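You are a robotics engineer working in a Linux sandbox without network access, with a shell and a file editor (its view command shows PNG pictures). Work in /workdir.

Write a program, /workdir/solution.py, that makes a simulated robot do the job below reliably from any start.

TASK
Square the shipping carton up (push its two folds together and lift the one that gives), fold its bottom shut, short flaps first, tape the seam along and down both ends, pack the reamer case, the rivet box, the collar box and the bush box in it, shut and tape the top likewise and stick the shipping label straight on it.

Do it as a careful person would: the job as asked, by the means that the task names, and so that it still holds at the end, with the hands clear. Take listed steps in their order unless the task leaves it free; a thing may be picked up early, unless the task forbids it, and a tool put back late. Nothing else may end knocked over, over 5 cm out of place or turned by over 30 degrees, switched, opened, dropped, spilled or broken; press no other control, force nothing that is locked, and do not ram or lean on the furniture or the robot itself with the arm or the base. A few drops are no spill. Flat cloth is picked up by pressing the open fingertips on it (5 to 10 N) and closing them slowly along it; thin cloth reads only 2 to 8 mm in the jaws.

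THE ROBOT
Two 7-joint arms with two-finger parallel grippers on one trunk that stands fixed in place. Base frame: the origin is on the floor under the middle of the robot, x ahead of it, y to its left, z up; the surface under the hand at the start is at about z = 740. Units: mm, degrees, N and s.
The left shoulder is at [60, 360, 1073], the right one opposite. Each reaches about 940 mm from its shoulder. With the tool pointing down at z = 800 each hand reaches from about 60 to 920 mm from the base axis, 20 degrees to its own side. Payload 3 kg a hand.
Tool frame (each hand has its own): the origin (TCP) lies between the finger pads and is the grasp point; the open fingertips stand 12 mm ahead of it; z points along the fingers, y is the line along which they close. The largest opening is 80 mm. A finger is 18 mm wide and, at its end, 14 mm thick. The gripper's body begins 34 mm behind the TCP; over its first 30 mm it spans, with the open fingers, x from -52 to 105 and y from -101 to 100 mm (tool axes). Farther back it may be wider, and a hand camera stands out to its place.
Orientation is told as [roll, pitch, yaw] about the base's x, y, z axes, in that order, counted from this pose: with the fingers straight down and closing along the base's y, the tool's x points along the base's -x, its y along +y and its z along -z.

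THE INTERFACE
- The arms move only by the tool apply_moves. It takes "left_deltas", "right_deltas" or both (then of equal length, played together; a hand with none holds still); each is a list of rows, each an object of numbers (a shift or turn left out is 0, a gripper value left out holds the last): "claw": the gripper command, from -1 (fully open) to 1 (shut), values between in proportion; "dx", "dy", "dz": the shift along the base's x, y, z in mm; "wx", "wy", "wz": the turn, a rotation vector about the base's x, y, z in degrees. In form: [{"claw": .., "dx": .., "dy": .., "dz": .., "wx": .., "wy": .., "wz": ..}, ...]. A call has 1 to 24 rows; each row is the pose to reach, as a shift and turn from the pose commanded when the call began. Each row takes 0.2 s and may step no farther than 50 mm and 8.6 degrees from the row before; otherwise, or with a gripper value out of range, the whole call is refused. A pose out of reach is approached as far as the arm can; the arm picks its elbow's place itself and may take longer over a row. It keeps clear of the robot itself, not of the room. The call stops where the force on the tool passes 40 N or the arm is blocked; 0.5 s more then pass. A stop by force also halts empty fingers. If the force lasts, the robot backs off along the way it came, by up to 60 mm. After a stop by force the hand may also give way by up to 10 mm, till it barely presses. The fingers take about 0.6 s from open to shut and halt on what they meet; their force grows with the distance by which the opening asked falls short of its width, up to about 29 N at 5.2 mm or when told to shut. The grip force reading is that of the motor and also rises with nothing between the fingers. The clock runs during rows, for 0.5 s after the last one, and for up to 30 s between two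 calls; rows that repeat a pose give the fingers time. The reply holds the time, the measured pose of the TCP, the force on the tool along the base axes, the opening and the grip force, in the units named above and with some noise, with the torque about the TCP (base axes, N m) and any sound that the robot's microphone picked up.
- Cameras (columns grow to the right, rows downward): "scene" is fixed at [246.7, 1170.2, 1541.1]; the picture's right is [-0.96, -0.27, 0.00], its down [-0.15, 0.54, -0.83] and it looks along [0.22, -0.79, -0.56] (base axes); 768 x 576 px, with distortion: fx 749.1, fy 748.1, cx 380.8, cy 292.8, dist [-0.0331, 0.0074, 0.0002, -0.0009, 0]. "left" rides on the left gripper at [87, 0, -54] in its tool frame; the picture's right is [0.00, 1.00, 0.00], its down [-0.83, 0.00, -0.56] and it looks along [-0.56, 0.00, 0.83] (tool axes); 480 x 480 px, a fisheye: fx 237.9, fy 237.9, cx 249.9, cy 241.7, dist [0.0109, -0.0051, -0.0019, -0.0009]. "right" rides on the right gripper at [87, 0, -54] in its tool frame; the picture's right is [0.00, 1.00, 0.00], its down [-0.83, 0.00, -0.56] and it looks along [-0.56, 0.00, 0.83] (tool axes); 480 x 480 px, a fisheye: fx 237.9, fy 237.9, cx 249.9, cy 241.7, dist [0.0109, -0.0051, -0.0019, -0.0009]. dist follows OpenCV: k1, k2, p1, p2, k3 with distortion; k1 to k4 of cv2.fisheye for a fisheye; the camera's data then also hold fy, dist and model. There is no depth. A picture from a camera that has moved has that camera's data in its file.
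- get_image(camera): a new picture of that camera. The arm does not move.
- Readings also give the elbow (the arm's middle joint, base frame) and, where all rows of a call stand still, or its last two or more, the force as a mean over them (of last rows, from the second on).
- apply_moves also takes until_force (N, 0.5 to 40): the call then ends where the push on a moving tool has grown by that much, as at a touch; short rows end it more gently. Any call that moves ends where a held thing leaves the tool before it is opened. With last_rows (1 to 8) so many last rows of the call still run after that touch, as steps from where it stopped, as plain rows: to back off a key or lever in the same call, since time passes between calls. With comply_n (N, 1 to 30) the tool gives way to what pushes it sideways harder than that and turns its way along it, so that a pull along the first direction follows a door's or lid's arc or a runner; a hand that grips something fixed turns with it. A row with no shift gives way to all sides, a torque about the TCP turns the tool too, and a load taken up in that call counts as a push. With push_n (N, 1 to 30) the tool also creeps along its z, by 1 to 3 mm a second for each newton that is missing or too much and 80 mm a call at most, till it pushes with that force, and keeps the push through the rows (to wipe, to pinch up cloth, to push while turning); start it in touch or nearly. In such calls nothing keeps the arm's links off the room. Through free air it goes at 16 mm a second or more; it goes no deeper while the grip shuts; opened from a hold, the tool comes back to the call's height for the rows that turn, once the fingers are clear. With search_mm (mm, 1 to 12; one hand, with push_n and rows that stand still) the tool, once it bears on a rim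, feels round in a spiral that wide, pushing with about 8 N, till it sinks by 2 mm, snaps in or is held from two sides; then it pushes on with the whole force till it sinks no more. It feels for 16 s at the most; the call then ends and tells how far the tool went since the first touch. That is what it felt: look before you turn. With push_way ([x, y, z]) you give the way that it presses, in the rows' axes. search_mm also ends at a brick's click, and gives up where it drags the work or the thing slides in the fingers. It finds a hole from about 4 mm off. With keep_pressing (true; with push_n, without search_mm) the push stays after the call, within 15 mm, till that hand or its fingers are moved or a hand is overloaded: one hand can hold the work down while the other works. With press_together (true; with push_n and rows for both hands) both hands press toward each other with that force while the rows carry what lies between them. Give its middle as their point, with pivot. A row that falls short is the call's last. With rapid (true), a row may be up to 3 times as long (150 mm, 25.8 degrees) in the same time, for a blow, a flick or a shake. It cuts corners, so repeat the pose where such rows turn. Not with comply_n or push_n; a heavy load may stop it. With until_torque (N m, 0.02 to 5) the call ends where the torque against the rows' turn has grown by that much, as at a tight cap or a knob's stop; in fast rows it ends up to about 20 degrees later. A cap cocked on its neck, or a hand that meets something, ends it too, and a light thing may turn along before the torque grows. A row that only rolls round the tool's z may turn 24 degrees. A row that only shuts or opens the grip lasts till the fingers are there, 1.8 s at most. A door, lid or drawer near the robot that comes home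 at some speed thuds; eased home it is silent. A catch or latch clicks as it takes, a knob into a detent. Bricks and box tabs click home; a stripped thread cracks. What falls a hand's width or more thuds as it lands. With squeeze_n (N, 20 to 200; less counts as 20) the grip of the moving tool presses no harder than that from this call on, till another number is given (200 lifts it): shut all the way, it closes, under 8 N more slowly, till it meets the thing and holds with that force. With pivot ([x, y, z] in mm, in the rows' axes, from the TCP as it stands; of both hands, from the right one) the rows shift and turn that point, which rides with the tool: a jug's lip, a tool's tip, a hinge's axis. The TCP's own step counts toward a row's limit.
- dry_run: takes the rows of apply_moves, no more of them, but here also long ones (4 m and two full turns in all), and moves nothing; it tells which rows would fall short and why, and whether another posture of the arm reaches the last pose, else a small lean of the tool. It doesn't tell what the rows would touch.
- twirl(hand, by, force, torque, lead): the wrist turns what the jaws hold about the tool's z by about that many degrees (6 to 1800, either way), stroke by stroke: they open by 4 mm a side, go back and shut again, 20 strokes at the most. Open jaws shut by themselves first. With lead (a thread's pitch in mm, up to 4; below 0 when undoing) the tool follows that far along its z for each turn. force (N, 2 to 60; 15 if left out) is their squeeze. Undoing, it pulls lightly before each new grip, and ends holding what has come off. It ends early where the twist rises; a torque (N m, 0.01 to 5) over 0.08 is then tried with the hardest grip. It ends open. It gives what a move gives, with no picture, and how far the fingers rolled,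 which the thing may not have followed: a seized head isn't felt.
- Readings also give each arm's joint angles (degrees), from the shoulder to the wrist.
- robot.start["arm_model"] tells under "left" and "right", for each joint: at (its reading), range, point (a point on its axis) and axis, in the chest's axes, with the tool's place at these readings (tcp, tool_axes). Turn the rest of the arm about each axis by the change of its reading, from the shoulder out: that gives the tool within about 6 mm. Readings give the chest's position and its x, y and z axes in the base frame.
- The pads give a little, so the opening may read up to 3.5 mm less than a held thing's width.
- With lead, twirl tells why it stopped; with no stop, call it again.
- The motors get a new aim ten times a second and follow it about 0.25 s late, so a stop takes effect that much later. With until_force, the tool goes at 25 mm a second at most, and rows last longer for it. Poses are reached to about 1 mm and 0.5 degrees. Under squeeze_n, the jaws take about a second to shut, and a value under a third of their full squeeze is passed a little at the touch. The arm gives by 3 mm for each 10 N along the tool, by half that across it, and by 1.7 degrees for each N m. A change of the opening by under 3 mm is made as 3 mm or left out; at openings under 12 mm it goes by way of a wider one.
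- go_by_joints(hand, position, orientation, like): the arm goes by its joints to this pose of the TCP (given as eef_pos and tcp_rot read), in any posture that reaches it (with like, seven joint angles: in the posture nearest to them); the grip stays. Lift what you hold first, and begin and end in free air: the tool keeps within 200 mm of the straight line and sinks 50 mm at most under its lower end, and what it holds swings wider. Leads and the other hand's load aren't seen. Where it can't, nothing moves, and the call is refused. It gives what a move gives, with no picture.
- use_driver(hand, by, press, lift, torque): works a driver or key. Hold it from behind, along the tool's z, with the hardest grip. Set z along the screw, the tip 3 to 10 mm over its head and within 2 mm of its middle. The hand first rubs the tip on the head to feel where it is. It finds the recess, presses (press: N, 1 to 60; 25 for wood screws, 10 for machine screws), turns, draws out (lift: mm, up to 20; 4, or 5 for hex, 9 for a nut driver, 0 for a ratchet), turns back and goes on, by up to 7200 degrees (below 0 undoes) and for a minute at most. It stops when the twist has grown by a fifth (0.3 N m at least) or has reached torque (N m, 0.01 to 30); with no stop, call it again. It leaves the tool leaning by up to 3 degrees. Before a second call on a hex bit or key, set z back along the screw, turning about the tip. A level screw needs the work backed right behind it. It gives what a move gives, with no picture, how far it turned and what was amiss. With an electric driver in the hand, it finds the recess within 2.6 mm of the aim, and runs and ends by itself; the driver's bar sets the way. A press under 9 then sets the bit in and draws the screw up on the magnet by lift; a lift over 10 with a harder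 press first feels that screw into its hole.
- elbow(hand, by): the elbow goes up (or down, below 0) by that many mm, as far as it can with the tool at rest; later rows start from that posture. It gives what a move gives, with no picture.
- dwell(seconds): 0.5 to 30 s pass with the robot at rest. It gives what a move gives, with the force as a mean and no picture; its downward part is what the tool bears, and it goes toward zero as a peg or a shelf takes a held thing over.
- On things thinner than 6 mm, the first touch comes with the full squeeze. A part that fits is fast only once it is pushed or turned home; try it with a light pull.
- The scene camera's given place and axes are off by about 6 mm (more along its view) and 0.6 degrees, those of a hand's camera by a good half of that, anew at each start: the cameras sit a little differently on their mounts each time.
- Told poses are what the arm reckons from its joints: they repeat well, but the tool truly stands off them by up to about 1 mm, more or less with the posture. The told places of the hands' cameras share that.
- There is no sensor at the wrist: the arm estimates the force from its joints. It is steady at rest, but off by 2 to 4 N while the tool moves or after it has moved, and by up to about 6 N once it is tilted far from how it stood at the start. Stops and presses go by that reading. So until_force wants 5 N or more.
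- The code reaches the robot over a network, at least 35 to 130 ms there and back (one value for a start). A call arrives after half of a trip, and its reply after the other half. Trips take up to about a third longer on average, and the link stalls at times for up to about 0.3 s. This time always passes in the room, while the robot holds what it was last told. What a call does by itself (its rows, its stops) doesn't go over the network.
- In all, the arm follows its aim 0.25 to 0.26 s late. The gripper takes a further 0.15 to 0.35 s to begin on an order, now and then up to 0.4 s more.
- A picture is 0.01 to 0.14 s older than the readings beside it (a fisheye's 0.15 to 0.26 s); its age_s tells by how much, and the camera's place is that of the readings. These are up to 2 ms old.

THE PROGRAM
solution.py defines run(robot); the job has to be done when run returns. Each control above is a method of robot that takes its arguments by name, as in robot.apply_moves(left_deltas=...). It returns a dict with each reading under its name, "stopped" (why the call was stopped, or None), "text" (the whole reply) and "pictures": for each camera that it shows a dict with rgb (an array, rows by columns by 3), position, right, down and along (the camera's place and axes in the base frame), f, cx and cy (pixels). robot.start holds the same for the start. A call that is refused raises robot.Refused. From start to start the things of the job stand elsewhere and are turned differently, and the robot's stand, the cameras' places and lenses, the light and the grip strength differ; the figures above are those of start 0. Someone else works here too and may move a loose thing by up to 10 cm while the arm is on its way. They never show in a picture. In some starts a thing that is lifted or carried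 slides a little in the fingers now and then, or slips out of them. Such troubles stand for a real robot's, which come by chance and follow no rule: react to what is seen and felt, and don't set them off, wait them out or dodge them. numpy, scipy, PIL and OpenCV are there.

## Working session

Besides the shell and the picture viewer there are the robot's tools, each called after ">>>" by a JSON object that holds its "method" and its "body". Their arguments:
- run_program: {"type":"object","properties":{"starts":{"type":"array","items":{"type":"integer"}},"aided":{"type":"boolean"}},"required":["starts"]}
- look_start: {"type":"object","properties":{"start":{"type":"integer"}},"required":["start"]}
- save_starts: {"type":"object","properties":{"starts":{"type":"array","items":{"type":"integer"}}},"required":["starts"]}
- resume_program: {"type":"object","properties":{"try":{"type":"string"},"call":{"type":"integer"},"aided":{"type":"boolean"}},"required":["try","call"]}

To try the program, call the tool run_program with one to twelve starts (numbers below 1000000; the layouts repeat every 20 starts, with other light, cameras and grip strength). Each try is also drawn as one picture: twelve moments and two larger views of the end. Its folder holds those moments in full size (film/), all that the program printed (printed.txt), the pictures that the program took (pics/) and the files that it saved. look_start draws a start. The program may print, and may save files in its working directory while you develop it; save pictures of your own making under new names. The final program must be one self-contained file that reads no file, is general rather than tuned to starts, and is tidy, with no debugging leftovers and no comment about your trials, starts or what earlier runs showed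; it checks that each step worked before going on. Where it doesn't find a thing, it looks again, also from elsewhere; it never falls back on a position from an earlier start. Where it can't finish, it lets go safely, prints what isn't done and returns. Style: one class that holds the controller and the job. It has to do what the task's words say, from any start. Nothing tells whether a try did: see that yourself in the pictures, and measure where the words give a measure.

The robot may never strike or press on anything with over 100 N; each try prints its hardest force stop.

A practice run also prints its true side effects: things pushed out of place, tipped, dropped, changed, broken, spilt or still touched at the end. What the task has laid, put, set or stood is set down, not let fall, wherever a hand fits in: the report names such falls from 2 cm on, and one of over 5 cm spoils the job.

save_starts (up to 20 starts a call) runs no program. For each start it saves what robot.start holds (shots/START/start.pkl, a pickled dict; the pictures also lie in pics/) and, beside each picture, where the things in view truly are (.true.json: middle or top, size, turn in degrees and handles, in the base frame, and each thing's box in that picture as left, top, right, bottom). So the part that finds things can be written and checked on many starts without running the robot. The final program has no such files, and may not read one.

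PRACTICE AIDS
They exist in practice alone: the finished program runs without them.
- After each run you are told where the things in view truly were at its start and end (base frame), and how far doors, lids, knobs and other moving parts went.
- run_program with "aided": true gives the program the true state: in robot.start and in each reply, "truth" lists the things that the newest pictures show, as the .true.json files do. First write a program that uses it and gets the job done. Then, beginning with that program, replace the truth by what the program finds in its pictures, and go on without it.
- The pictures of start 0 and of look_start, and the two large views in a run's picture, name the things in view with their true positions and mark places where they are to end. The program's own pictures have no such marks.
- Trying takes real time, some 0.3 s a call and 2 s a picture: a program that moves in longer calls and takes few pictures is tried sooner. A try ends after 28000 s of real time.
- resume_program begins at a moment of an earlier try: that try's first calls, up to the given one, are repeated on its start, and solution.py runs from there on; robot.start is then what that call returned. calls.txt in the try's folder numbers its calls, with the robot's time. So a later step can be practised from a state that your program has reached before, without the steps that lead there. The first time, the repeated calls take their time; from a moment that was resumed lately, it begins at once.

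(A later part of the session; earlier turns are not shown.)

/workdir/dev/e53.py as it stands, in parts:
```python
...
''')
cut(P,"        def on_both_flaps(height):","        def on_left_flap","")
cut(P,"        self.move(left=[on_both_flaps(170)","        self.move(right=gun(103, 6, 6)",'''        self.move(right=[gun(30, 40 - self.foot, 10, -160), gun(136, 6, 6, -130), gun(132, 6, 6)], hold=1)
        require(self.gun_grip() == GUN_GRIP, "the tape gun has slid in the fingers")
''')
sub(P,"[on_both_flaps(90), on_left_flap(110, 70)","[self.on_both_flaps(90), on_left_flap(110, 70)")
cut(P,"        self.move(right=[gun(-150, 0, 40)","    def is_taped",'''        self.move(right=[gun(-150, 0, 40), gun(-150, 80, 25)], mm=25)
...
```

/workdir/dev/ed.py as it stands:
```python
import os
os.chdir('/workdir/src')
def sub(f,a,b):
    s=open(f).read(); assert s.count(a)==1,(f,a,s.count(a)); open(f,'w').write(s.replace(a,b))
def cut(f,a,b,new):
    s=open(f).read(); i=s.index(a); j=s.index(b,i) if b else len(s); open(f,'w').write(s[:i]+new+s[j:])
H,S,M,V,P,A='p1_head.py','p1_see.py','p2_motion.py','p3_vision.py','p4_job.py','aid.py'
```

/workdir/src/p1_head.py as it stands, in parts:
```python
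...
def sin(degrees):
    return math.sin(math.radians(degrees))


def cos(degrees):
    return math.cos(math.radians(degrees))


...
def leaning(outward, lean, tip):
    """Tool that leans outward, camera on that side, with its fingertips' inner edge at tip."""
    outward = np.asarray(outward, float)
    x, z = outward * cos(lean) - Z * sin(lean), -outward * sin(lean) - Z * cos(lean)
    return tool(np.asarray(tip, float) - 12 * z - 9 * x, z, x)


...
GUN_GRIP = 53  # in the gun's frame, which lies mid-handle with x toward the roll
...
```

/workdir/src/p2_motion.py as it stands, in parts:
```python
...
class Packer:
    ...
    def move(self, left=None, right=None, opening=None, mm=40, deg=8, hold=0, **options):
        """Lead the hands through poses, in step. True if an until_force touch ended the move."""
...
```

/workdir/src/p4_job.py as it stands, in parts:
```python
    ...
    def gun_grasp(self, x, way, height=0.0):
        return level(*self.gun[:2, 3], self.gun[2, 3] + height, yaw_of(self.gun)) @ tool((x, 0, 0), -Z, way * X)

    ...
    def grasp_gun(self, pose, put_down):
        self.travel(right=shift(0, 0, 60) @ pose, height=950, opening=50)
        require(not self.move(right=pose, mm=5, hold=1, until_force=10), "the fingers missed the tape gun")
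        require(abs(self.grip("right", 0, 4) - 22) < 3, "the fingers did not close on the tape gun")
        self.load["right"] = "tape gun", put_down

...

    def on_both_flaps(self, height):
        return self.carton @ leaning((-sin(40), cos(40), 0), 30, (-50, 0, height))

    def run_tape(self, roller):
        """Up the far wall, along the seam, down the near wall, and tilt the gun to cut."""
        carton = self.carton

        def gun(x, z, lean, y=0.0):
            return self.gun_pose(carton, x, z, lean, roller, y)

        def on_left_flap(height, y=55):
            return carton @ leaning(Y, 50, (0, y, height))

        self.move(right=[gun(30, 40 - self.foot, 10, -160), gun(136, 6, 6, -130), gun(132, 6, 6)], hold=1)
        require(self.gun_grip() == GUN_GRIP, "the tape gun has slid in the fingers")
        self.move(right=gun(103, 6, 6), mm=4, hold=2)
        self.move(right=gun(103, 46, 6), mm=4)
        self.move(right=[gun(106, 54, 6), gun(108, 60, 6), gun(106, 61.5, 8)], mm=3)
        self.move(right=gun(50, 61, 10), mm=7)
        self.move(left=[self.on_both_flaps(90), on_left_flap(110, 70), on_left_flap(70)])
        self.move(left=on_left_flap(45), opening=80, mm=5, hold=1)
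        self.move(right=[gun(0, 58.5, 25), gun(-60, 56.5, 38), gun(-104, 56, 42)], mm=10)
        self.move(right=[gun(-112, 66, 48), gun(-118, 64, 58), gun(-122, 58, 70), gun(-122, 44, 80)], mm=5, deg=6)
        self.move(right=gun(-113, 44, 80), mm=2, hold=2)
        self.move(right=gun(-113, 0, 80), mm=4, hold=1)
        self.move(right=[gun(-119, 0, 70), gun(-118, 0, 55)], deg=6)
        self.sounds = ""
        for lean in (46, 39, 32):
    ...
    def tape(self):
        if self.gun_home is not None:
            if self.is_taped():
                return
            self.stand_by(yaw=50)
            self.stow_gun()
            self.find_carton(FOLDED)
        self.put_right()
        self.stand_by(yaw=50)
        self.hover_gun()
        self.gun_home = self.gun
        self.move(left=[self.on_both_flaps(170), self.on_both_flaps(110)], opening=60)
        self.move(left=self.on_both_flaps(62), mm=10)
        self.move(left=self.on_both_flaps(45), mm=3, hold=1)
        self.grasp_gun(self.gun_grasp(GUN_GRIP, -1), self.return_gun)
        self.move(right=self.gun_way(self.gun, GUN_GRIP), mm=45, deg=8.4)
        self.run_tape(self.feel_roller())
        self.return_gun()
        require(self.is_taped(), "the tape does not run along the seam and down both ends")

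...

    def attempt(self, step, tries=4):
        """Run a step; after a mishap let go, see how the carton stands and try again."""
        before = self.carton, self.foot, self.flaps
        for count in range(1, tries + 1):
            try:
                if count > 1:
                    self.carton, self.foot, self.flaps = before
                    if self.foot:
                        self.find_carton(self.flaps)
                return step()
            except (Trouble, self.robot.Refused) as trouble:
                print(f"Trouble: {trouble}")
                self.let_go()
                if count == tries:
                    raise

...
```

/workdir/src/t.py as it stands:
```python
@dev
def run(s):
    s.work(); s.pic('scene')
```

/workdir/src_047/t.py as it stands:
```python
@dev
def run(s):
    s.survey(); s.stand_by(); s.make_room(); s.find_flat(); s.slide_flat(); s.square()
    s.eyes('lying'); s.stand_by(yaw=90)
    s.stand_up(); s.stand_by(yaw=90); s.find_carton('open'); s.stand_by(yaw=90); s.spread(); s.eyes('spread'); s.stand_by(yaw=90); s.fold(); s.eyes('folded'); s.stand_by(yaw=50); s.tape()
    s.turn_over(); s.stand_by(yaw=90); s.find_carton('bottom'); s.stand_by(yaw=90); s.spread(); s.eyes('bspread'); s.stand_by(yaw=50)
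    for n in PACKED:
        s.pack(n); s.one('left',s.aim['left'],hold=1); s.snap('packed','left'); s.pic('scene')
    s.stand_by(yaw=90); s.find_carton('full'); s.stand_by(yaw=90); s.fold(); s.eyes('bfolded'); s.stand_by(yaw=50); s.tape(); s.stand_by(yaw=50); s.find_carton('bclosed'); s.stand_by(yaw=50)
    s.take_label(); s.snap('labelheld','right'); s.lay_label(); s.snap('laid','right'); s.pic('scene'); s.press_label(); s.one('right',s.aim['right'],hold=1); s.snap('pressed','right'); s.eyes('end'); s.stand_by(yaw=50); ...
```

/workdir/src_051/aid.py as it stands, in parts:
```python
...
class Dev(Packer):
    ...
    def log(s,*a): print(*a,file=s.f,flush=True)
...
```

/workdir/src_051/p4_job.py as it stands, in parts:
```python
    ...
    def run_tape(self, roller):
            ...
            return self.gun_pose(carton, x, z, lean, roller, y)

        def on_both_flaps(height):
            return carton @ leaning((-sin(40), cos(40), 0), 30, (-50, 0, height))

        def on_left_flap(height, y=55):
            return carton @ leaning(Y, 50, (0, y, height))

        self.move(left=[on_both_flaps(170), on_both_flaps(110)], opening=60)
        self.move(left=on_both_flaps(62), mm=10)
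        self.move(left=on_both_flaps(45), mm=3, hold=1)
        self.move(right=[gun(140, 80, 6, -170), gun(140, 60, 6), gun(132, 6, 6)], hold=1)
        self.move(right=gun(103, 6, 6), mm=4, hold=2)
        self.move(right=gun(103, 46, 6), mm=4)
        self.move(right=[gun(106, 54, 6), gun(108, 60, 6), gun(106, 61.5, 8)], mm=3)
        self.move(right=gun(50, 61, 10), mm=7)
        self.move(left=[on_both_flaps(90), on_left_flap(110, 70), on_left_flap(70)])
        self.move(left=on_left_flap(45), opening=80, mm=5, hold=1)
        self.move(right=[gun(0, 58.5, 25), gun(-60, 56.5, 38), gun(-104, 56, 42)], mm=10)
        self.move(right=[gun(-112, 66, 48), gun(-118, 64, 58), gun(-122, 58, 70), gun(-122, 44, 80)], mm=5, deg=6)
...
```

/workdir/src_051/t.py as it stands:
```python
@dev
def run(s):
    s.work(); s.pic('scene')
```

View /tmp/a.png

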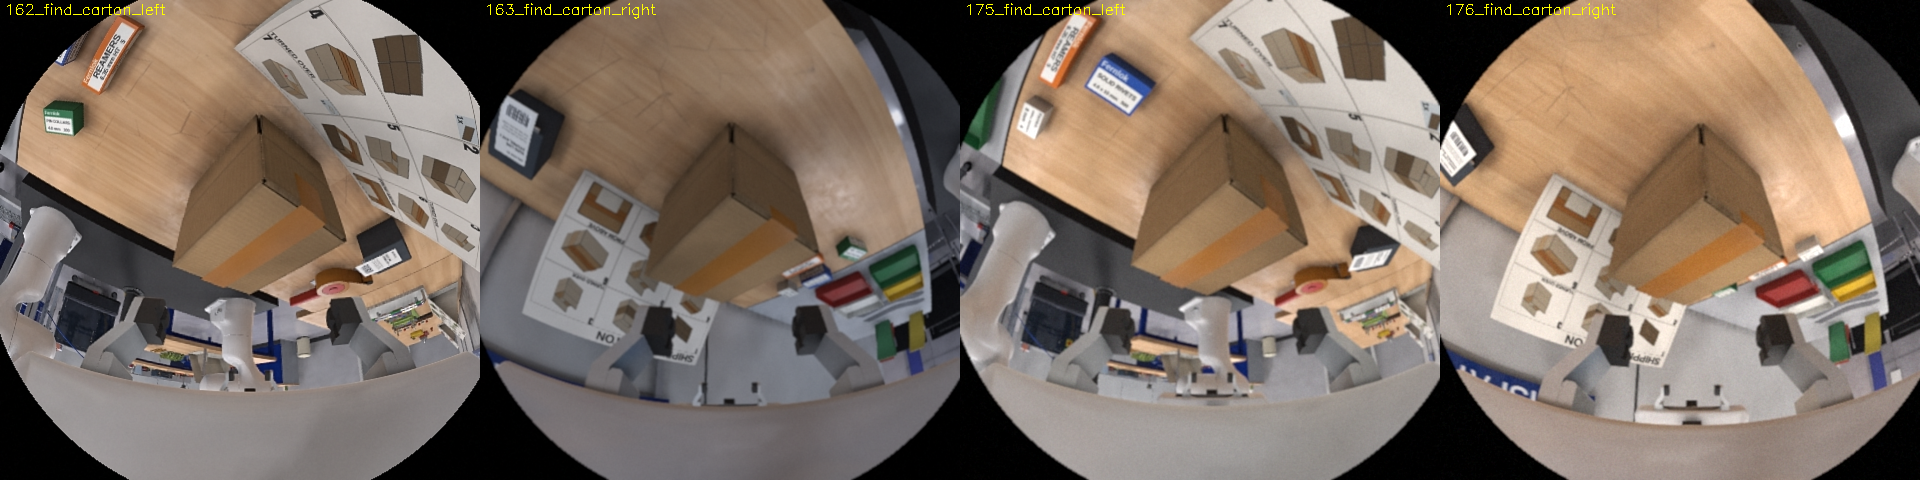

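```bash
cd /workdir/dev; cat > e55.py <<'E'
from ed import *
cut(P,"        self.move(left=[self.on_both_flaps(170)","        self.grasp_gun(self.gun_grasp(GUN_GRIP","")
cut(P,"    def on_both_flaps(self","    def run_tape(","")
sub(P,"[self.on_both_flaps(90), on_left_flap(110, 70)","[on_both_flaps(90), on_left_flap(110, 70)")
sub(P,"        def on_left_flap(",'''        def on_both_flaps(height):
            return carton @ leaning((-sin(40), cos(40), 0), 30, (-50, 0, height))

        def on_left_flap(''')
sub(P,"        self.move(right=[gun(30, 40 - self.foot",'''        self.move(left=[on_both_flaps(170), on_both_flaps(110)], opening=60)
        self.move(left=on_both_flaps(62), mm=10)
        self.move(left=on_both_flaps(45), mm=3, hold=1)
        self.move(right=[gun(30, 40 - self.foot''')
E
python3 e55.py; cd ..; ./ctx 052_start34 3 2 150 | grep -A8 -B4 "held thing" | cut -c1-170 | head -16;  ./ctx 052_start23 4 4 150 | grep -A8 -B4 "held thing" | cut -c1-170| head -16; ./ctx 052_start21 3 1 150 | grep -A3 -B4 "43 N (the" | head -12; for r in 34 23 21 35; do ./lg 052_start$r | grep "tip_over\|drag" | sed -n 3p | cut -c1-150; done
```

```text
#254 t=534.2 go_by_joints R [480 -271 1060] [0 0 50] F[1 0 -1] o76 
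--
#285 t=596.1 grasp_gun R [377 -456 769] [0 0 15] F[-1 1 1] o50 
#286 t=598.5 grasp_gun R [377 -457 770] [0 0 15] F[-1 2 5] o22 
#287 t=600.6 tape R [378 -455 844] [5 4 10] F[-1 0 -1] o0 stopped in row 5 (right hand): the held thing left the tool; the commanded pose is now the m
MISHAP stopped in row 5 (right hand): the held thing left the tool
#297 t=612.0 go_by_joints L [480 409 1060] [0 0 -50] F[1 -2 1] o79 
#299 t=616.1 go_by_joints R [480 -270 1060] [0 0 50] F[2 0 -1] o20 
--
#354 t=737.7 find_carton L [596 191 1074] [0 -18 -135] F[1 0 1] o80 R [346 -58 1067] [0 -18 45] F[0 -1 -2] o56 
 CARTON [482.4 67.9] yaw 4.0 moved 11 flaps [78 76 84 88] shear 1 fit 0.34; err [1.9 0.9] Bb=90 fbf=90 lbf=90 lw=89 rbf=90 rtf=0
 TAPE 0.5714285714285714
MISHAP the tape does not run along the seam and down both ends
#366 t=750.2 go_by_joints L [480 409 1059] [0 0 -50] F[-1 -1 2] o80 
#154 t=356.8 run_tape R [320 56 1128] [91 65 0] F[3 -4 -4] o22 
#155 t=359.6 run_tape L [521 214 1057] [0 -50 -92] F[1 1 -1] o80 R [494 -108 1115] [92 80 1] F[3 -4 -5] o22 
#157 t=362.4 return_gun R [515 -109 954] [92 80 1] F[3 -4 -5] o22 
#158 t=367.2 return_gun R [370 -441 789] [0 0 0] F[-1 0 1] o0 stopped in row 21 (right hand): the held thing left the tool; the commanded pose is now 
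MISHAP stopped in row 21 (right hand): the held thing left the tool
#168 t=377.5 go_by_joints L [480 386 1060] [0 0 -50] F[-2 0 0] o80 
#170 t=381.9 go_by_joints R [480 -294 1061] [0 0 50] F[0 0 1] o20 
#171 t=385.6 find_carton L [641 175 1066] [0 -18 -135] F[0 1 1] o80 R [391 -74 1066] [0 -18 45] F[-1 0 2] o20 
 CARTON [526.2 49.2] yaw 3.0 moved 10 flaps [56 58 88 88] shear 3 fit 0.34; err [1.2 2.7] Bb=90 fbf=90 ftf=1 lbf=90 ltf=0 lw=88 rbf=90 rtf=0
--
#234 t=521.5 release_gun R [371 -440 918] [0 0 1] F[0 0 0] o56 
#235 t=525.5 find_carton L [651 174 1073] [0 -18 -135] F[0 1 0] o80 R [402 -75 1065] [0 -18 45] F[-1 -1 1] o56 
 CARTON [514.8 52.8] yaw 5.1 moved 12 flaps [80 74 90 86] shear 3 fit 0.37; err [1.8 4.3] Bb=90 Bt=1 fbf=90 lbf=90 lw=88 rbf=90 rtf=0
#163 t=348.8 go_by_joints L [480 501 1060] [0 0 -50] F[-1 0 2] o80 
--
#196 t=411.8 tape L [439 161 990] [0 -30 -50] F[-3 -3 1] o60 
#197 t=413.5 tape L [440 161 944] [0 -30 -50] F[2 -4 9] o60 
#198 t=415.6 tape L [441 160 934] [0 -30 -50] F[-3 -2 7] o60 stopped in row 7 (left hand): the force on the tool passed its limit at 43 N (the reading
MISHAP stopped in row 7 (left hand): the force on the tool passed its limit at 43 N (the readings are from after the stop)
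#208 t=426.9 go_by_joints L [481 501 1060] [0 0 -50] F[-2 -1 1] o80 stops so far: 1, the hardest at 43 N
--
#268 t=549.8 find_carton L [482 354 1062] [0 -11 -90] F[0 0 0] o80 R [482 -14 1055] [0 -11 90] F[-1 0 0] o56 stops so far: 1, the hardest at 43 N
#92 t=196.6 tip_over L [468 174 845] [45 -35 -120] F[-1 10 1] o52 R [466 -72 845] [-45 -35 119] F[1 -10 -1] o52 
#80 t=178.5 tip_over L [525 160 845] [44 -35 -120] F[-1 11 0] o52 R [520 -87 845] [-44 -35 118] F[2 -10 2] o52 
#67 t=148.6 tip_over L [491 273 845] [44 -35 -120] F[-1 8 1] o52 R [489 26 844] [-44 -35 119] F[-2 -10 0] o52 
#80 t=169.2 tip_over L [522 150 845] [45 -35 -120] F[-3 9 3] o52 R [520 -98 845] [-44 -35 119] F[5 -8 5] o52 
```

```bash
cd /workdir/src; sed -i 's/def attempt(self, step, tries=4)/def attempt(self, step, tries=6)/' p4_job.py; ./mk t.py
```

```text
(no output)
```

>>> {"method": "run_program", "body": {"starts": [34,23,21,35], "aided": true}}

```text
start 34: the program ran to its end; ended at 907 s after 428 calls; force stops 1, the hardest at 40 N; side effects: none; picture: runs/053_start34/film.png
truly, at the start (base frame, mm): shipping carton middle [377.0, -59.0, 742.0], turned -89.0 degrees; reamer case middle [457.0, 288.0, 752.0], turned -137.0 degrees; shipping carton inside top [333.0, -60.0, 818.0], turned -89.0 degrees; rivet box middle [578.0, 226.0, 758.0], turned -101.0 degrees; collar box middle [308.0, 158.0, 758.0], turned -179.0 degrees; bush box middle [329.0, 259.0, 757.0], turned 126.0 degrees; shipping label middle [651.0, -352.0, 815.0], turned -121.0 degrees; label feeder middle [674.0, -366.0, 777.0], turned -121.0 degrees; shipping carton back top flap middle [469.0, -207.0, 751.0], turned to 0.0 degrees (shut 90.0, open 0.0); shipping carton right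 top flap middle [465.0, -238.0, 744.0], turned to -0.0 degrees (shut 90.0, open 0.0); leaflet middle [734.0, 62.0, 873.0], turned -91.0 degrees; shipping carton back wall middle [380.0, -209.0, 751.0], turned to 178.0 degrees (shut 90.0, open 0.0); red tape gun middle [412.0, -432.0, 769.0], turned 13.0 degrees; shipping carton front top flap middle [466.0, -58.0, 742.0], turned to 0.0 degrees (shut 90.0, open 0.0); shipping carton right wall middle [380.0, -239.0, 744.0], turned to 2.0 degrees (shut 90.0, open 0.0); shipping carton left top flap middle [462.0, -28.0, 748.0], turned to 0.0 degrees (shut 90.0, open 0.0)
truly, at the end (base frame, mm): shipping carton middle [477.0, 152.0, 792.0], turned -1.0 degrees; shipping label middle [479.0, 112.0, 845.0], turned -91.0 degrees; red tape gun middle [413.0, -429.0, 769.0], turned 14.0 degrees; label feeder middle [674.0, -366.0, 777.0], turned -121.0 degrees; shipping carton front top flap middle [476.0, 114.0, 843.0], turned to 90.2 degrees (shut 90.0, open 0.0); red tray middle [547.0, 600.0, 757.0], turned -90.0 degrees; shipping carton back top flap middle [480.0, 36.0, 843.0], turned to 90.1 degrees (shut 90.0, open 0.0); shipping carton back wall middle [480.0, -2.0, 792.0], turned to 92.3 degrees (shut 90.0, open 0.0); green tray middle [342.0, 603.0, 757.0], turned -90.0 degrees; shipping carton left top flap middle [410.0, 78.0, 839.0], turned to 89.9 degrees (shut 90.0, open 0.0); shipping carton right top flap middle [547.0, 72.0, 839.0], turned to 89.9 degrees (shut 90.0, open 0.0); shipping carton left wall middle [371.0, 77.0, 792.0], turned to 87.7 degrees (shut 90.0, open 0.0); shipping carton right wall middle [585.0, 73.0, 792.0], turned to 87.7 degrees (shut 90.0, open 0.0)
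truly, parts that move: shipping carton back top flap turns from 90 (shut) to 0 (open) degrees: 0 at the start, -89.4 to 90.3 on the way, 90.1 at the end; shipping carton right top flap turns from 90 (shut) to 0 (open) degrees: -0 at the start, -1 to 99.3 on the way, 89.9 at the end; shipping carton back wall turns from 90 (shut) to 0 (open) degrees: 178 at the start, 45.1 to 178 on the way, 92.3 at the end; shipping carton front top flap turns from 90 (shut) to 0 (open) degrees: 0 at the start, -89.2 to 90.3 on the way, 90.2 at the end; shipping carton right wall turns from 90 (shut) to 0 (open) degrees: 2 at the start, 2 to 134.9 on the way, 87.7 at the end; shipping carton left top flap turns from 90 (shut) to 0 (open) degrees: 0 at the start, 0 to 101 on the way, 89.9 at the end; shipping carton back bottom flap turns from 90 (shut) to 0 (open) degrees: 0 at the start, -89.8 to 90.3 on the way, 90 at the end; shipping carton right bottom flap turns from 90 (shut) to 0 (open) degrees: -0 at the start, -0 to 104.3 on the way, 89.7 at the end
Trouble: the fingers did not close on the rivet box
Trouble: stopped in row 6 (left hand): the force on the tool passed its limit at 40 N (the readings are from after the stop)
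Trouble: stopped in row 3 (left hand): the held thing left the tool
The carton is packed, taped and labelled.

start 23: the program ran to its end; ended at 1091 s after 509 calls; force stops 0; side effects: none; picture: runs/053_start23/film.png
truly, at the start (base frame, mm): shipping carton middle [402.0, 20.0, 742.0], turned -90.0 degrees; reamer case middle [592.0, 120.0, 752.0], turned 67.0 degrees; shipping carton inside top [357.0, 20.0, 818.0], turned -90.0 degrees; rivet box middle [389.0, 286.0, 758.0], turned -100.0 degrees; collar box middle [243.0, 345.0, 758.0], turned -82.0 degrees; bush box middle [592.0, 274.0, 757.0], turned 96.0 degrees; shipping label middle [627.0, -335.0, 815.0], turned -90.0 degrees; shipping carton back top flap middle [491.0, -130.0, 751.0], turned to 0.0 degrees (shut 90.0, open 0.0); shipping carton back wall middle [402.0, -130.0, 751.0], turned to 178.0 degrees (shut 90.0, open 0.0); shipping carton front top flap middle [491.0, 20.0, 742.0], turned to 0.0 degrees (shut 90.0, open 0.0); shipping carton left top flap middle [487.0, 50.0, 748.0], turned to 0.0 degrees (shut 90.0, open 0.0); shipping carton back bottom flap middle [313.0, -130.0, 751.0], turned to 0.0 degrees (shut 90.0, open 0.0); shipping carton left wall middle [402.0, 50.0, 748.0], turned to 2.0 degrees (shut 90.0, open 0.0); label feeder middle [653.0, -335.0, 777.0], turned -90.0 degrees; leaflet middle [781.0, 15.0, 873.0], turned -90.0 degrees; shipping carton front bottom flap middle [313.0, 20.0, 742.0], turned to 0.0 degrees (shut 90.0, open 0.0)
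truly, at the end (base frame, mm): shipping carton middle [522.0, 118.0, 792.0], turned 4.0 degrees; shipping label middle [520.0, 81.0, 845.0], turned -87.0 degrees; red tape gun middle [413.0, -417.0, 769.0], turned 3.0 degrees; label feeder middle [653.0, -335.0, 777.0], turned -90.0 degrees; shipping carton back top flap middle [531.0, 3.0, 843.0], turned to 90.1 degrees (shut 90.0, open 0.0); shipping carton back wall middle [533.0, -35.0, 792.0], turned to 90.6 degrees (shut 90.0, open 0.0); shipping carton front top flap middle [524.0, 80.0, 843.0], turned to 90.2 degrees (shut 90.0, open 0.0); shipping carton left top flap middle [459.0, 37.0, 839.0], turned to 89.9 degrees (shut 90.0, open 0.0); red tray middle [547.0, 650.0, 757.0], turned -90.0 degrees; shipping carton right top flap middle [596.0, 46.0, 839.0], turned to 89.9 degrees (shut 90.0, open 0.0); shipping carton left wall middle [421.0, 35.0, 792.0], turned to 89.4 degrees (shut 90.0, open 0.0); green tray middle [342.0, 653.0, 757.0], turned -90.0 degrees
truly, parts that move: shipping carton back top flap turns from 90 (shut) to 0 (open) degrees: 0 at the start, -89 to 90.3 on the way, 90.1 at the end; shipping carton back wall turns from 90 (shut) to 0 (open) degrees: 178 at the start, 45 to 178 on the way, 90.6 at the end; shipping carton front top flap turns from 90 (shut) to 0 (open) degrees: 0 at the start, -88.5 to 90.3 on the way, 90.2 at the end; shipping carton left top flap turns from 90 (shut) to 0 (open) degrees: 0 at the start, 0 to 100.1 on the way, 89.9 at the end; shipping carton back bottom flap turns from 90 (shut) to 0 (open) degrees: 0 at the start, -90 to 90.3 on the way, 90 at the end; shipping carton left wall turns from 90 (shut) to 0 (open) degrees: 2 at the start, 2 to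 135 on the way, 89.4 at the end; shipping carton front bottom flap turns from 90 (shut) to 0 (open) degrees: 0 at the start, -89.5 to 90.3 on the way, 90 at the end; shipping carton left bottom flap turns from 90 (shut) to 0 (open) degrees: 0 at the start, 0 to 102.1 on the way, 89.7 at the end
Trouble: the tape does not run along the seam and down both ends
Trouble: the fingers did not close on the collar box
Trouble: the tape does not run along the seam and down both ends
The carton is packed, taped and labelled.

start 21: the program ran to its end; ended at 677 s after 353 calls; force stops 1, the hardest at 43 N; side effects: none; picture: runs/053_start21/film.png
truly, at the start (base frame, mm): shipping carton middle [405.0, 57.0, 742.0], turned -107.0 degrees; reamer case middle [430.0, 303.0, 752.0], turned 146.0 degrees; shipping carton inside top [362.0, 70.0, 818.0], turned -107.0 degrees; rivet box middle [280.0, 281.0, 758.0], turned -52.0 degrees; collar box middle [592.0, 346.0, 758.0], turned 5.0 degrees; bush box middle [379.0, 450.0, 757.0], turned -23.0 degrees; shipping label middle [756.0, -206.0, 815.0], turned -83.0 degrees; shipping carton back wall middle [361.0, -87.0, 751.0], turned to 178.0 degrees (shut 90.0, open 0.0); shipping carton back top flap middle [446.0, -113.0, 751.0], turned to 0.0 degrees (shut 90.0, open 0.0); shipping carton back bottom flap middle [276.0, -61.0, 751.0], turned to 0.0 degrees (shut 90.0, open 0.0); shipping carton front top flap middle [490.0, 31.0, 742.0], turned to 0.0 degrees (shut 90.0, open 0.0); shipping carton left wall middle [413.0, 85.0, 748.0], turned to 2.0 degrees (shut 90.0, open 0.0); shipping carton left top flap middle [495.0, 61.0, 748.0], turned to 0.0 degrees (shut 90.0, open 0.0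); shipping carton front bottom flap middle [320.0, 82.0, 742.0], turned to 0.0 degrees (shut 90.0, open 0.0); shipping carton left bottom flap middle [332.0, 110.0, 748.0], turned to 0.0 degrees (shut 90.0, open 0.0); red tape gun middle [515.0, -232.0, 769.0], turned 7.0 degrees
truly, at the end (base frame, mm): shipping carton middle [566.0, 261.0, 866.0], turned -176.0 degrees; reamer case middle [548.0, 561.0, 752.0], turned -180.0 degrees; shipping carton inside top [571.0, 185.0, 911.0], turned -176.0 degrees; rivet box middle [698.0, 546.0, 758.0], turned 0.0 degrees; collar box middle [592.0, 346.0, 758.0], turned 5.0 degrees; bush box middle [379.0, 450.0, 757.0], turned -23.0 degrees; shipping label middle [756.0, -206.0, 815.0], turned -83.0 degrees; shipping carton front bottom flap middle [568.0, 232.0, 941.0], turned to 51.5 degrees (shut 90.0, open 0.0); red tape gun middle [465.0, -13.0, 789.0], turned 155.0 degrees; shipping carton back bottom flap middle [573.0, 138.0, 940.0], turned to 52.2 degrees (shut 90.0, open 0.0); shipping carton right bottom flap middle [502.0, 179.0, 915.0], turned to 87.6 degrees (shut 90.0, open 0.0); shipping carton back wall middle [575.0, 108.0, 866.0], turned to 90.8 degrees (shut 90.0, open 0.0); shipping carton left bottom flap middle [639.0, 190.0, 915.0], turned to 87.6 degrees (shut 90.0, open 0.0); shipping carton right wall middle [464.0, 177.0, 866.0], turned to 89.2 degrees (shut 90.0, open 0.0); shipping carton front top flap middle [566.0, 261.0, 778.0], turned to 0.3 degrees (shut 90.0, open 0.0); red tray middle [547.0, 750.0, 757.0], turned -90.0 degrees
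truly, parts that move: shipping carton back wall turns from 90 (shut) to 0 (open) degrees: 178 at the start, 45 to 178 on the way, 90.8 at the end; shipping carton back top flap turns from 90 (shut) to 0 (open) degrees: 0 at the start, -0.2 to 1.8 on the way, -0.1 at the end; shipping carton back bottom flap turns from 90 (shut) to 0 (open) degrees: 0 at the start, -89.8 to 90.3 on the way, 52.2 at the end; shipping carton front top flap turns from 90 (shut) to 0 (open) degrees: 0 at the start, 0 to 2.8 on the way, 0.3 at the end; shipping carton left wall turns from 90 (shut) to 0 (open) degrees: 2 at the start, 2 to 135 on the way, 89.2 at the end; shipping carton left top flap turns from 90 (shut) to 0 (open) degrees: 0 at the start, 0 to 1.5 on the way, 1.2 at the end; shipping carton front bottom flap turns from 90 (shut) to 0 (open) degrees: 0 at the start, -90.7 to 90.3 on the way, 51.5 at the end; shipping carton left bottom flap turns from 90 (shut) to 0 (open) degrees: 0 at the start, 0 to 101.1 on the way, 87.6 at the end
Trouble: stopped in row 7 (left hand): the force on the tool passed its limit at 43 N (the readings are from after the stop)
Trouble: a pose is out of reach
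Trouble: the tape gun cannot be found
Trouble: the tape gun cannot be found
Trouble: the tape gun cannot be found
Trouble: the tape gun cannot be found
Not done: tape the bottom; turn the carton over; pack the bush box; pack the collar box; pack the reamer case; pack the rivet box; shut the top; tape the top; stick the label on

start 35: the program ran to its end; ended at 759 s after 354 calls; force stops 0; side effects: none; picture: runs/053_start35/film.png
truly, at the start (base frame, mm): shipping carton middle [402.0, 20.0, 742.0], turned -90.0 degrees; reamer case middle [606.0, 31.0, 752.0], turned -27.0 degrees; shipping carton inside top [357.0, 20.0, 818.0], turned -90.0 degrees; rivet box middle [355.0, 185.0, 758.0], turned -12.0 degrees; collar box middle [431.0, 399.0, 758.0], turned -66.0 degrees; bush box middle [553.0, 153.0, 757.0], turned 5.0 degrees; shipping label middle [627.0, -335.0, 815.0], turned -90.0 degrees; shipping carton back top flap middle [491.0, -130.0, 751.0], turned to 0.0 degrees (shut 90.0, open 0.0); shipping carton back wall middle [402.0, -130.0, 751.0], turned to 178.0 degrees (shut 90.0, open 0.0); label feeder middle [653.0, -335.0, 777.0], turned -90.0 degrees; shipping carton back bottom flap middle [313.0, -130.0, 751.0], turned to 0.0 degrees (shut 90.0, open 0.0); red tape gun middle [411.0, -425.0, 769.0], turned 0.0 degrees; shipping carton front top flap middle [491.0, 20.0, 742.0], turned to 0.0 degrees (shut 90.0, open 0.0); shipping carton left top flap middle [487.0, 50.0, 748.0], turned to 0.0 degrees (shut 90.0, open 0.0); leaflet middle [781.0, 15.0, 873.0], turned -90.0 degrees; shipping carton left wall middle [402.0, 50.0, 748.0], turned to 2.0 degrees (shut 90.0, open 0.0)
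truly, at the end (base frame, mm): shipping carton middle [524.0, 124.0, 792.0], turned 0.0 degrees; shipping label middle [525.0, 85.0, 845.0], turned -91.0 degrees; red tape gun middle [410.0, -423.0, 769.0], turned 1.0 degrees; label feeder middle [653.0, -335.0, 777.0], turned -90.0 degrees; shipping carton front top flap middle [523.0, 86.0, 843.0], turned to 90.2 degrees (shut 90.0, open 0.0); shipping carton back top flap middle [527.0, 8.0, 843.0], turned to 90.1 degrees (shut 90.0, open 0.0); shipping carton back wall middle [527.0, -30.0, 792.0], turned to 91.6 degrees (shut 90.0, open 0.0); shipping carton left top flap middle [457.0, 48.0, 839.0], turned to 89.9 degrees (shut 90.0, open 0.0); red tray middle [547.0, 650.0, 757.0], turned -90.0 degrees; shipping carton right top flap middle [594.0, 46.0, 839.0], turned to 89.9 degrees (shut 90.0, open 0.0); shipping carton left wall middle [418.0, 47.0, 792.0], turned to 88.4 degrees (shut 90.0, open 0.0); green tray middle [342.0, 653.0, 757.0], turned -90.0 degrees
truly, parts that move: shipping carton back top flap turns from 90 (shut) to 0 (open) degrees: 0 at the start, -89.3 to 90.3 on the way, 90.1 at the end; shipping carton back wall turns from 90 (shut) to 0 (open) degrees: 178 at the start, 45 to 178 on the way, 91.6 at the end; shipping carton back bottom flap turns from 90 (shut) to 0 (open) degrees: 0 at the start, -90.4 to 90.3 on the way, 90 at the end; shipping carton front top flap turns from 90 (shut) to 0 (open) degrees: 0 at the start, -89.5 to 90.3 on the way, 90.2 at the end; shipping carton left top flap turns from 90 (shut) to 0 (open) degrees: 0 at the start, 0 to 101.1 on the way, 89.9 at the end; shipping carton left wall turns from 90 (shut) to 0 (open) degrees: 2 at the start,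 2 to 135 on the way, 88.4 at the end; shipping carton left bottom flap turns from 90 (shut) to 0 (open) degrees: 0 at the start, 0 to 102 on the way, 89.7 at the end; shipping carton right bottom flap turns from 90 (shut) to 0 (open) degrees: -0 at the start, -0 to 103 on the way, 89.7 at the end
The carton is packed, taped and labelled.
```

```bash
cd /workdir; cat > tp <<'E'
#!/bin/bash
# tp RUN N lines width: lines of the Nth tape step
awk -v n=$2 '/^STEP tape/{c++} c>=n' runs/$1/log.txt | grep -v "let_go\| PIC" | sed -n "$3" | sed 's/Q\[[^]]*\]//g; s/  */ /g; s/\[ /[/g; s/stops so far.*//' | cut -c1-${4:-150}
E
chmod +x tp; ./lg 053_start21 150 | grep -B2 "^STEP tape" | head -2; ./tp 053_start21 1 4,28p; echo; ./lg 053_start23 150 | grep -B2 "^STEP tape" | head -2; ./tp 053_start23 1 8,42p 125| grep -v "release\|return"
```

```text
#108 t=243.2 find_carton L [615 290 1067] [0 -18 -135] F[-1 0 0] o80 R [365 40 1066] [0 -18 45] F[-1 0 -1] o80 
 CARTON [480.6 166. ] yaw 0.6 moved 9 flaps [52 50 88 88] shear 2 fit 0.48; err [1.1 2.5] Bb=51 Bt=0 fbf=52 lbf=89 lw=88 rbf=89 rtf=0
#113 t=252.6 hover_gun R [512 -248 959] [0 0 8] F[0 0 -1] M[-0.1, -0.09, -0.1] o56 
 SEEN red tape gun [422.5 -259.9 769. ] 7.9 fit [0.72] err [-2.5 2.1] 0.9 tilt 0
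#115 t=255.3 grasp_gun R [474 -252 829] [0 0 8] F[-1 1 0] M[-0.08, -0.33, -0.02] o50 
#116 t=258.5 grasp_gun R [475 -252 769] [0 0 8] F[0 0 0] M[-0.08, 0.07, 0.05] o50 
#117 t=260.4 grasp_gun R [475 -252 769] [0 0 8] F[1 -1 0] M[0.07, 0.01, 0.06] o22 
#118 t=264.8 tape R [484 6 954] [91 80 2] F[0 -1 -5] M[0.43, 0.15, -0.02] o22 
#119 t=266.0 feel_roller R [484 6 946] [90 80 1] F[1 0 -4] M[0.45, -0.06, 0.22] o22 
#120 t=268.3 feel_roller R [484 6 940] [90 80 1] F[0 -1 -4] M[0.22, 0.21, 0.19] o22 stopped in row 9 (right hand): the force on the tool changed by as
#121 t=269.3 feel_roller L [480 501 1060] [0 0 -50] F[-2 0 1] M[0.06, 0.02, 0.1] o80 R [484 6 940] [90 80 1] F[0 -1 -4] M[0.22, 0.21, 0.17] o22 
#122 t=272.1 run_tape L [432 165 991] [0 -30 -50] F[-2 -1 1] M[0.14, -0.2, 0.26] o60 
#123 t=273.7 run_tape L [433 164 944] [0 -30 -50] F[1 -1 9] M[0.41, 0.1, 0.09] o60 
#124 t=275.7 run_tape L [434 163 934] [0 -30 -50] F[-2 0 9] M[0.17, 0.11, 0.17] o60 stopped in row 7 (left hand): the force on the tool passed its lim
MISHAP stopped in row 7 (left hand): the force on the tool passed its limit at 43 N (the readings are from after the stop)
#131 t=279.5 return_gun R [483 6 953] [90 80 1] F[0 -1 -4] M[0.15, 0.05, 0.27] o22 
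#132 t=283.8 return_gun R [475 -253 783] [0 0 8] F[-1 -1 -1] M[0.03, -0.43, 0.14] o22 
#133 t=285.4 release_gun R [475 -252 769] [0 0 8] F[1 0 1] M[-0.09, -0.27, 0.07] o22 
#134 t=287.4 release_gun R [475 -253 767] [0 0 8] F[-1 0 0] M[0.1, -0.22, -0.12] o56 
#135 t=288.7 release_gun R [474 -253 918] [0 0 8] F[0 -1 -2] M[0.23, -0.02, -0.12] o56 
#141 t=298.6 go_by_joints L [480 501 1060] [0 0 -50] F[0 -2 0] M[0.25, 0.21, -0.04] o80 
#143 t=301.7 go_by_joints R [480 -179 1060] [0 0 50] F[-2 -1 0] M[0.23, -0.26, 0.09] o76 
#144 t=305.3 find_carton L [605 290 1066] [0 -18 -135] F[0 0 1] M[0.05, 0.07, 0.12] o80 R [356 41 1067] [0 -18 45] F[-1 -1 -2] M[0.06, -0.09, -0.01] o
 CARTON [474.6 168.8] yaw -3.5 moved 7 flaps [52 54 92 92] shear 2 fit 0.48; err [0.6 2.3] Bb=52 Bt=1 fbf=52 ftf=2 lbf=89 ltf=0 lw=88 rbf=89 rtf=0
#147 t=308.7 find_carton L [599 294 1066] [0 -18 -135] F[-1 0 1] M[0.21, 0.04, 0.06] o80 R [350 44 1067] [0 -18 45] F[0 -2 -2] M[0.19, 0.07, -0.01] o7
#150 t=312.7 find_carton L [474 353 1054] [0 -11 -90] F[-1 -1 1] M[0.27, -0.04, -0.03] o80 R [475 -15 1054] [0 -11 90] F[-2 0 0] M[-0.04, -0.17, 0.0] 
 CARTON [474.5 168.8] yaw -2.6 moved 0 flaps [54 54 86 86] shear 4 fit 0.49; [474.6 169.4] yaw -4.2 moved 1 flaps [52 54 86 86] shear 1 fit 0.48; err 

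#118 t=270.9 find_carton L [649 173 1067] [0 -18 -135] F[-1 2 1] o80 R [399 -76 1067] [0 -18 45] F[1 0 2] o80 
 CARTON [528. 53.6] yaw -0.8 moved 6 flaps [52 52 86 92] shear 2 fit 0.47; err [1.5 2.6] Bb=50 fbf=51 lbf=88 ltf=0 lw=89 rbf=87 rtf=0
#127 t=291.9 tape R [528 -107 954] [91 80 0] F[3 -6 -4] M[0.24, -0.12, 0.08] o22 
#128 t=293.1 feel_roller R [528 -107 946] [90 80 -1] F[3 -4 -4] M[0.13, -0.12, 0.23] o22 
#129 t=295.8 feel_roller R [528 -106 940] [90 80 -1] F[3 -4 -4] M[0.2, -0.18, 0.19] o22 stopped in row 10 (right hand): the f
#130 t=297.0 feel_roller L [480 386 1060] [0 0 -50] F[-1 0 0] M[0.09, 0.03, -0.01] o80 R [527 -107 940] [90 80 -1] F[3 -5 -1]
#131 t=300.0 run_tape L [480 53 991] [0 -30 -51] F[-1 1 -1] M[0.02, -0.05, 0.01] o60 
#132 t=301.6 run_tape L [480 53 945] [0 -30 -51] F[1 1 7] M[0.19, 0.2, -0.01] o60 
#133 t=303.6 run_tape L [480 53 933] [0 -30 -51] F[-3 1 16] M[0.14, 0.24, -0.07] o59 
#134 t=306.6 run_tape R [673 51 1060] [91 84 0] F[4 -5 -5] M[0.25, -0.25, 0.15] o22 
#136 t=309.4 run_tape R [646 51 1061] [91 82 0] F[9 -4 -5] M[0.45, -1.16, 0.29] o22 heard: rip
#137 t=312.1 run_tape R [647 50 1100] [90 82 -1] F[7 -4 -5] M[0.33, -1.13, 0.0] o22 heard: rip, rip
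#138 t=314.5 run_tape R [641 52 1116] [90 82 -1] F[5 -4 -2] M[0.22, -0.32, 0.23] o22 
#139 t=317.1 run_tape R [578 53 1118] [91 80 0] F[5 -4 5] M[0.22, -0.31, 0.31] o22 heard: rip, rip
#140 t=319.7 run_tape L [529 111 951] [0 -50 -91] F[-1 2 1] M[0.04, 0.11, 0.12] o60 heard: rip
#141 t=321.6 run_tape L [530 111 932] [0 -50 -91] F[-3 1 18] M[0.22, 0.29, -0.28] o80 
#142 t=327.0 run_tape R [352 56 1089] [90 48 -1] F[5 -4 6] M[0.27, -1.16, 0.2] o22 heard: rip, rip, rip, rip
#143 t=328.2 run_tape R [324 56 1086] [90 46 0] F[4 -4 5] M[0.25, -1.28, 0.14] o22 
#144 t=333.7 run_tape R [241 58 1015] [90 19 -1] F[3 -4 -3] M[0.21, 0.06, 0.16] o22 
#145 t=336.1 run_tape R [228 58 976] [90 10 -1] F[3 -4 -4] M[0.14, 0.01, 0.2] o22 
#146 t=338.2 run_tape R [233 58 975] [90 11 -1] F[-7 -4 -3] M[0.14, 0.49, 0.21] o22 
#147 t=341.2 run_tape R [234 58 931] [90 11 0] F[-4 -4 -4] M[0.2, 0.51, 0.51] o22 
#148 t=342.8 run_tape R [276 57 1000] [90 35 -1] F[2 -4 -5] M[0.4, 0.23, 0.09] o22 
#149 t=344.3 run_tape R [299 56 1020] [90 44 -1] F[0 -4 -5] M[0.29, 0.37, 0.09] o22 
#150 t=345.5 run_tape R [318 56 1031] [90 51 -1] F[-2 -5 -3] M[0.11, 0.47, 0.11] o22 heard: snap
#151 t=347.6 run_tape R [330 56 1128] [90 64 0] F[4 -4 -4] M[0.13, -0.21, -0.11] o22 
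#152 t=349.6 run_tape L [530 217 1051] [0 -50 -91] F[1 1 1] M[0.47, 0.15, -0.01] o80 R [506 -107 1114] [90 80 -1] F[3 -4 -4] 
#159 t=364.4 find_carton L [653 178 1066] [0 -18 -135] F[0 -1 -1] M[0.27, -0.06, -0.09] o80 R [402 -71 1066] [0 -18 45] F[0 0
 CARTON [529.1 45.8] yaw 1.5 moved 8 flaps [80 76 86 88] shear 2 fit 0.38; err [1.6 3.3] Bb=90 Bt=1 fbf=90 lbf=90 ltf=0 lw=89
 TAPE 0.0
MISHAP the tape does not run along the seam and down both ends
#171 t=376.9 go_by_joints L [480 386 1060] [0 0 -50] F[-1 1 1] M[0.19, -0.11, -0.03] o80 
```

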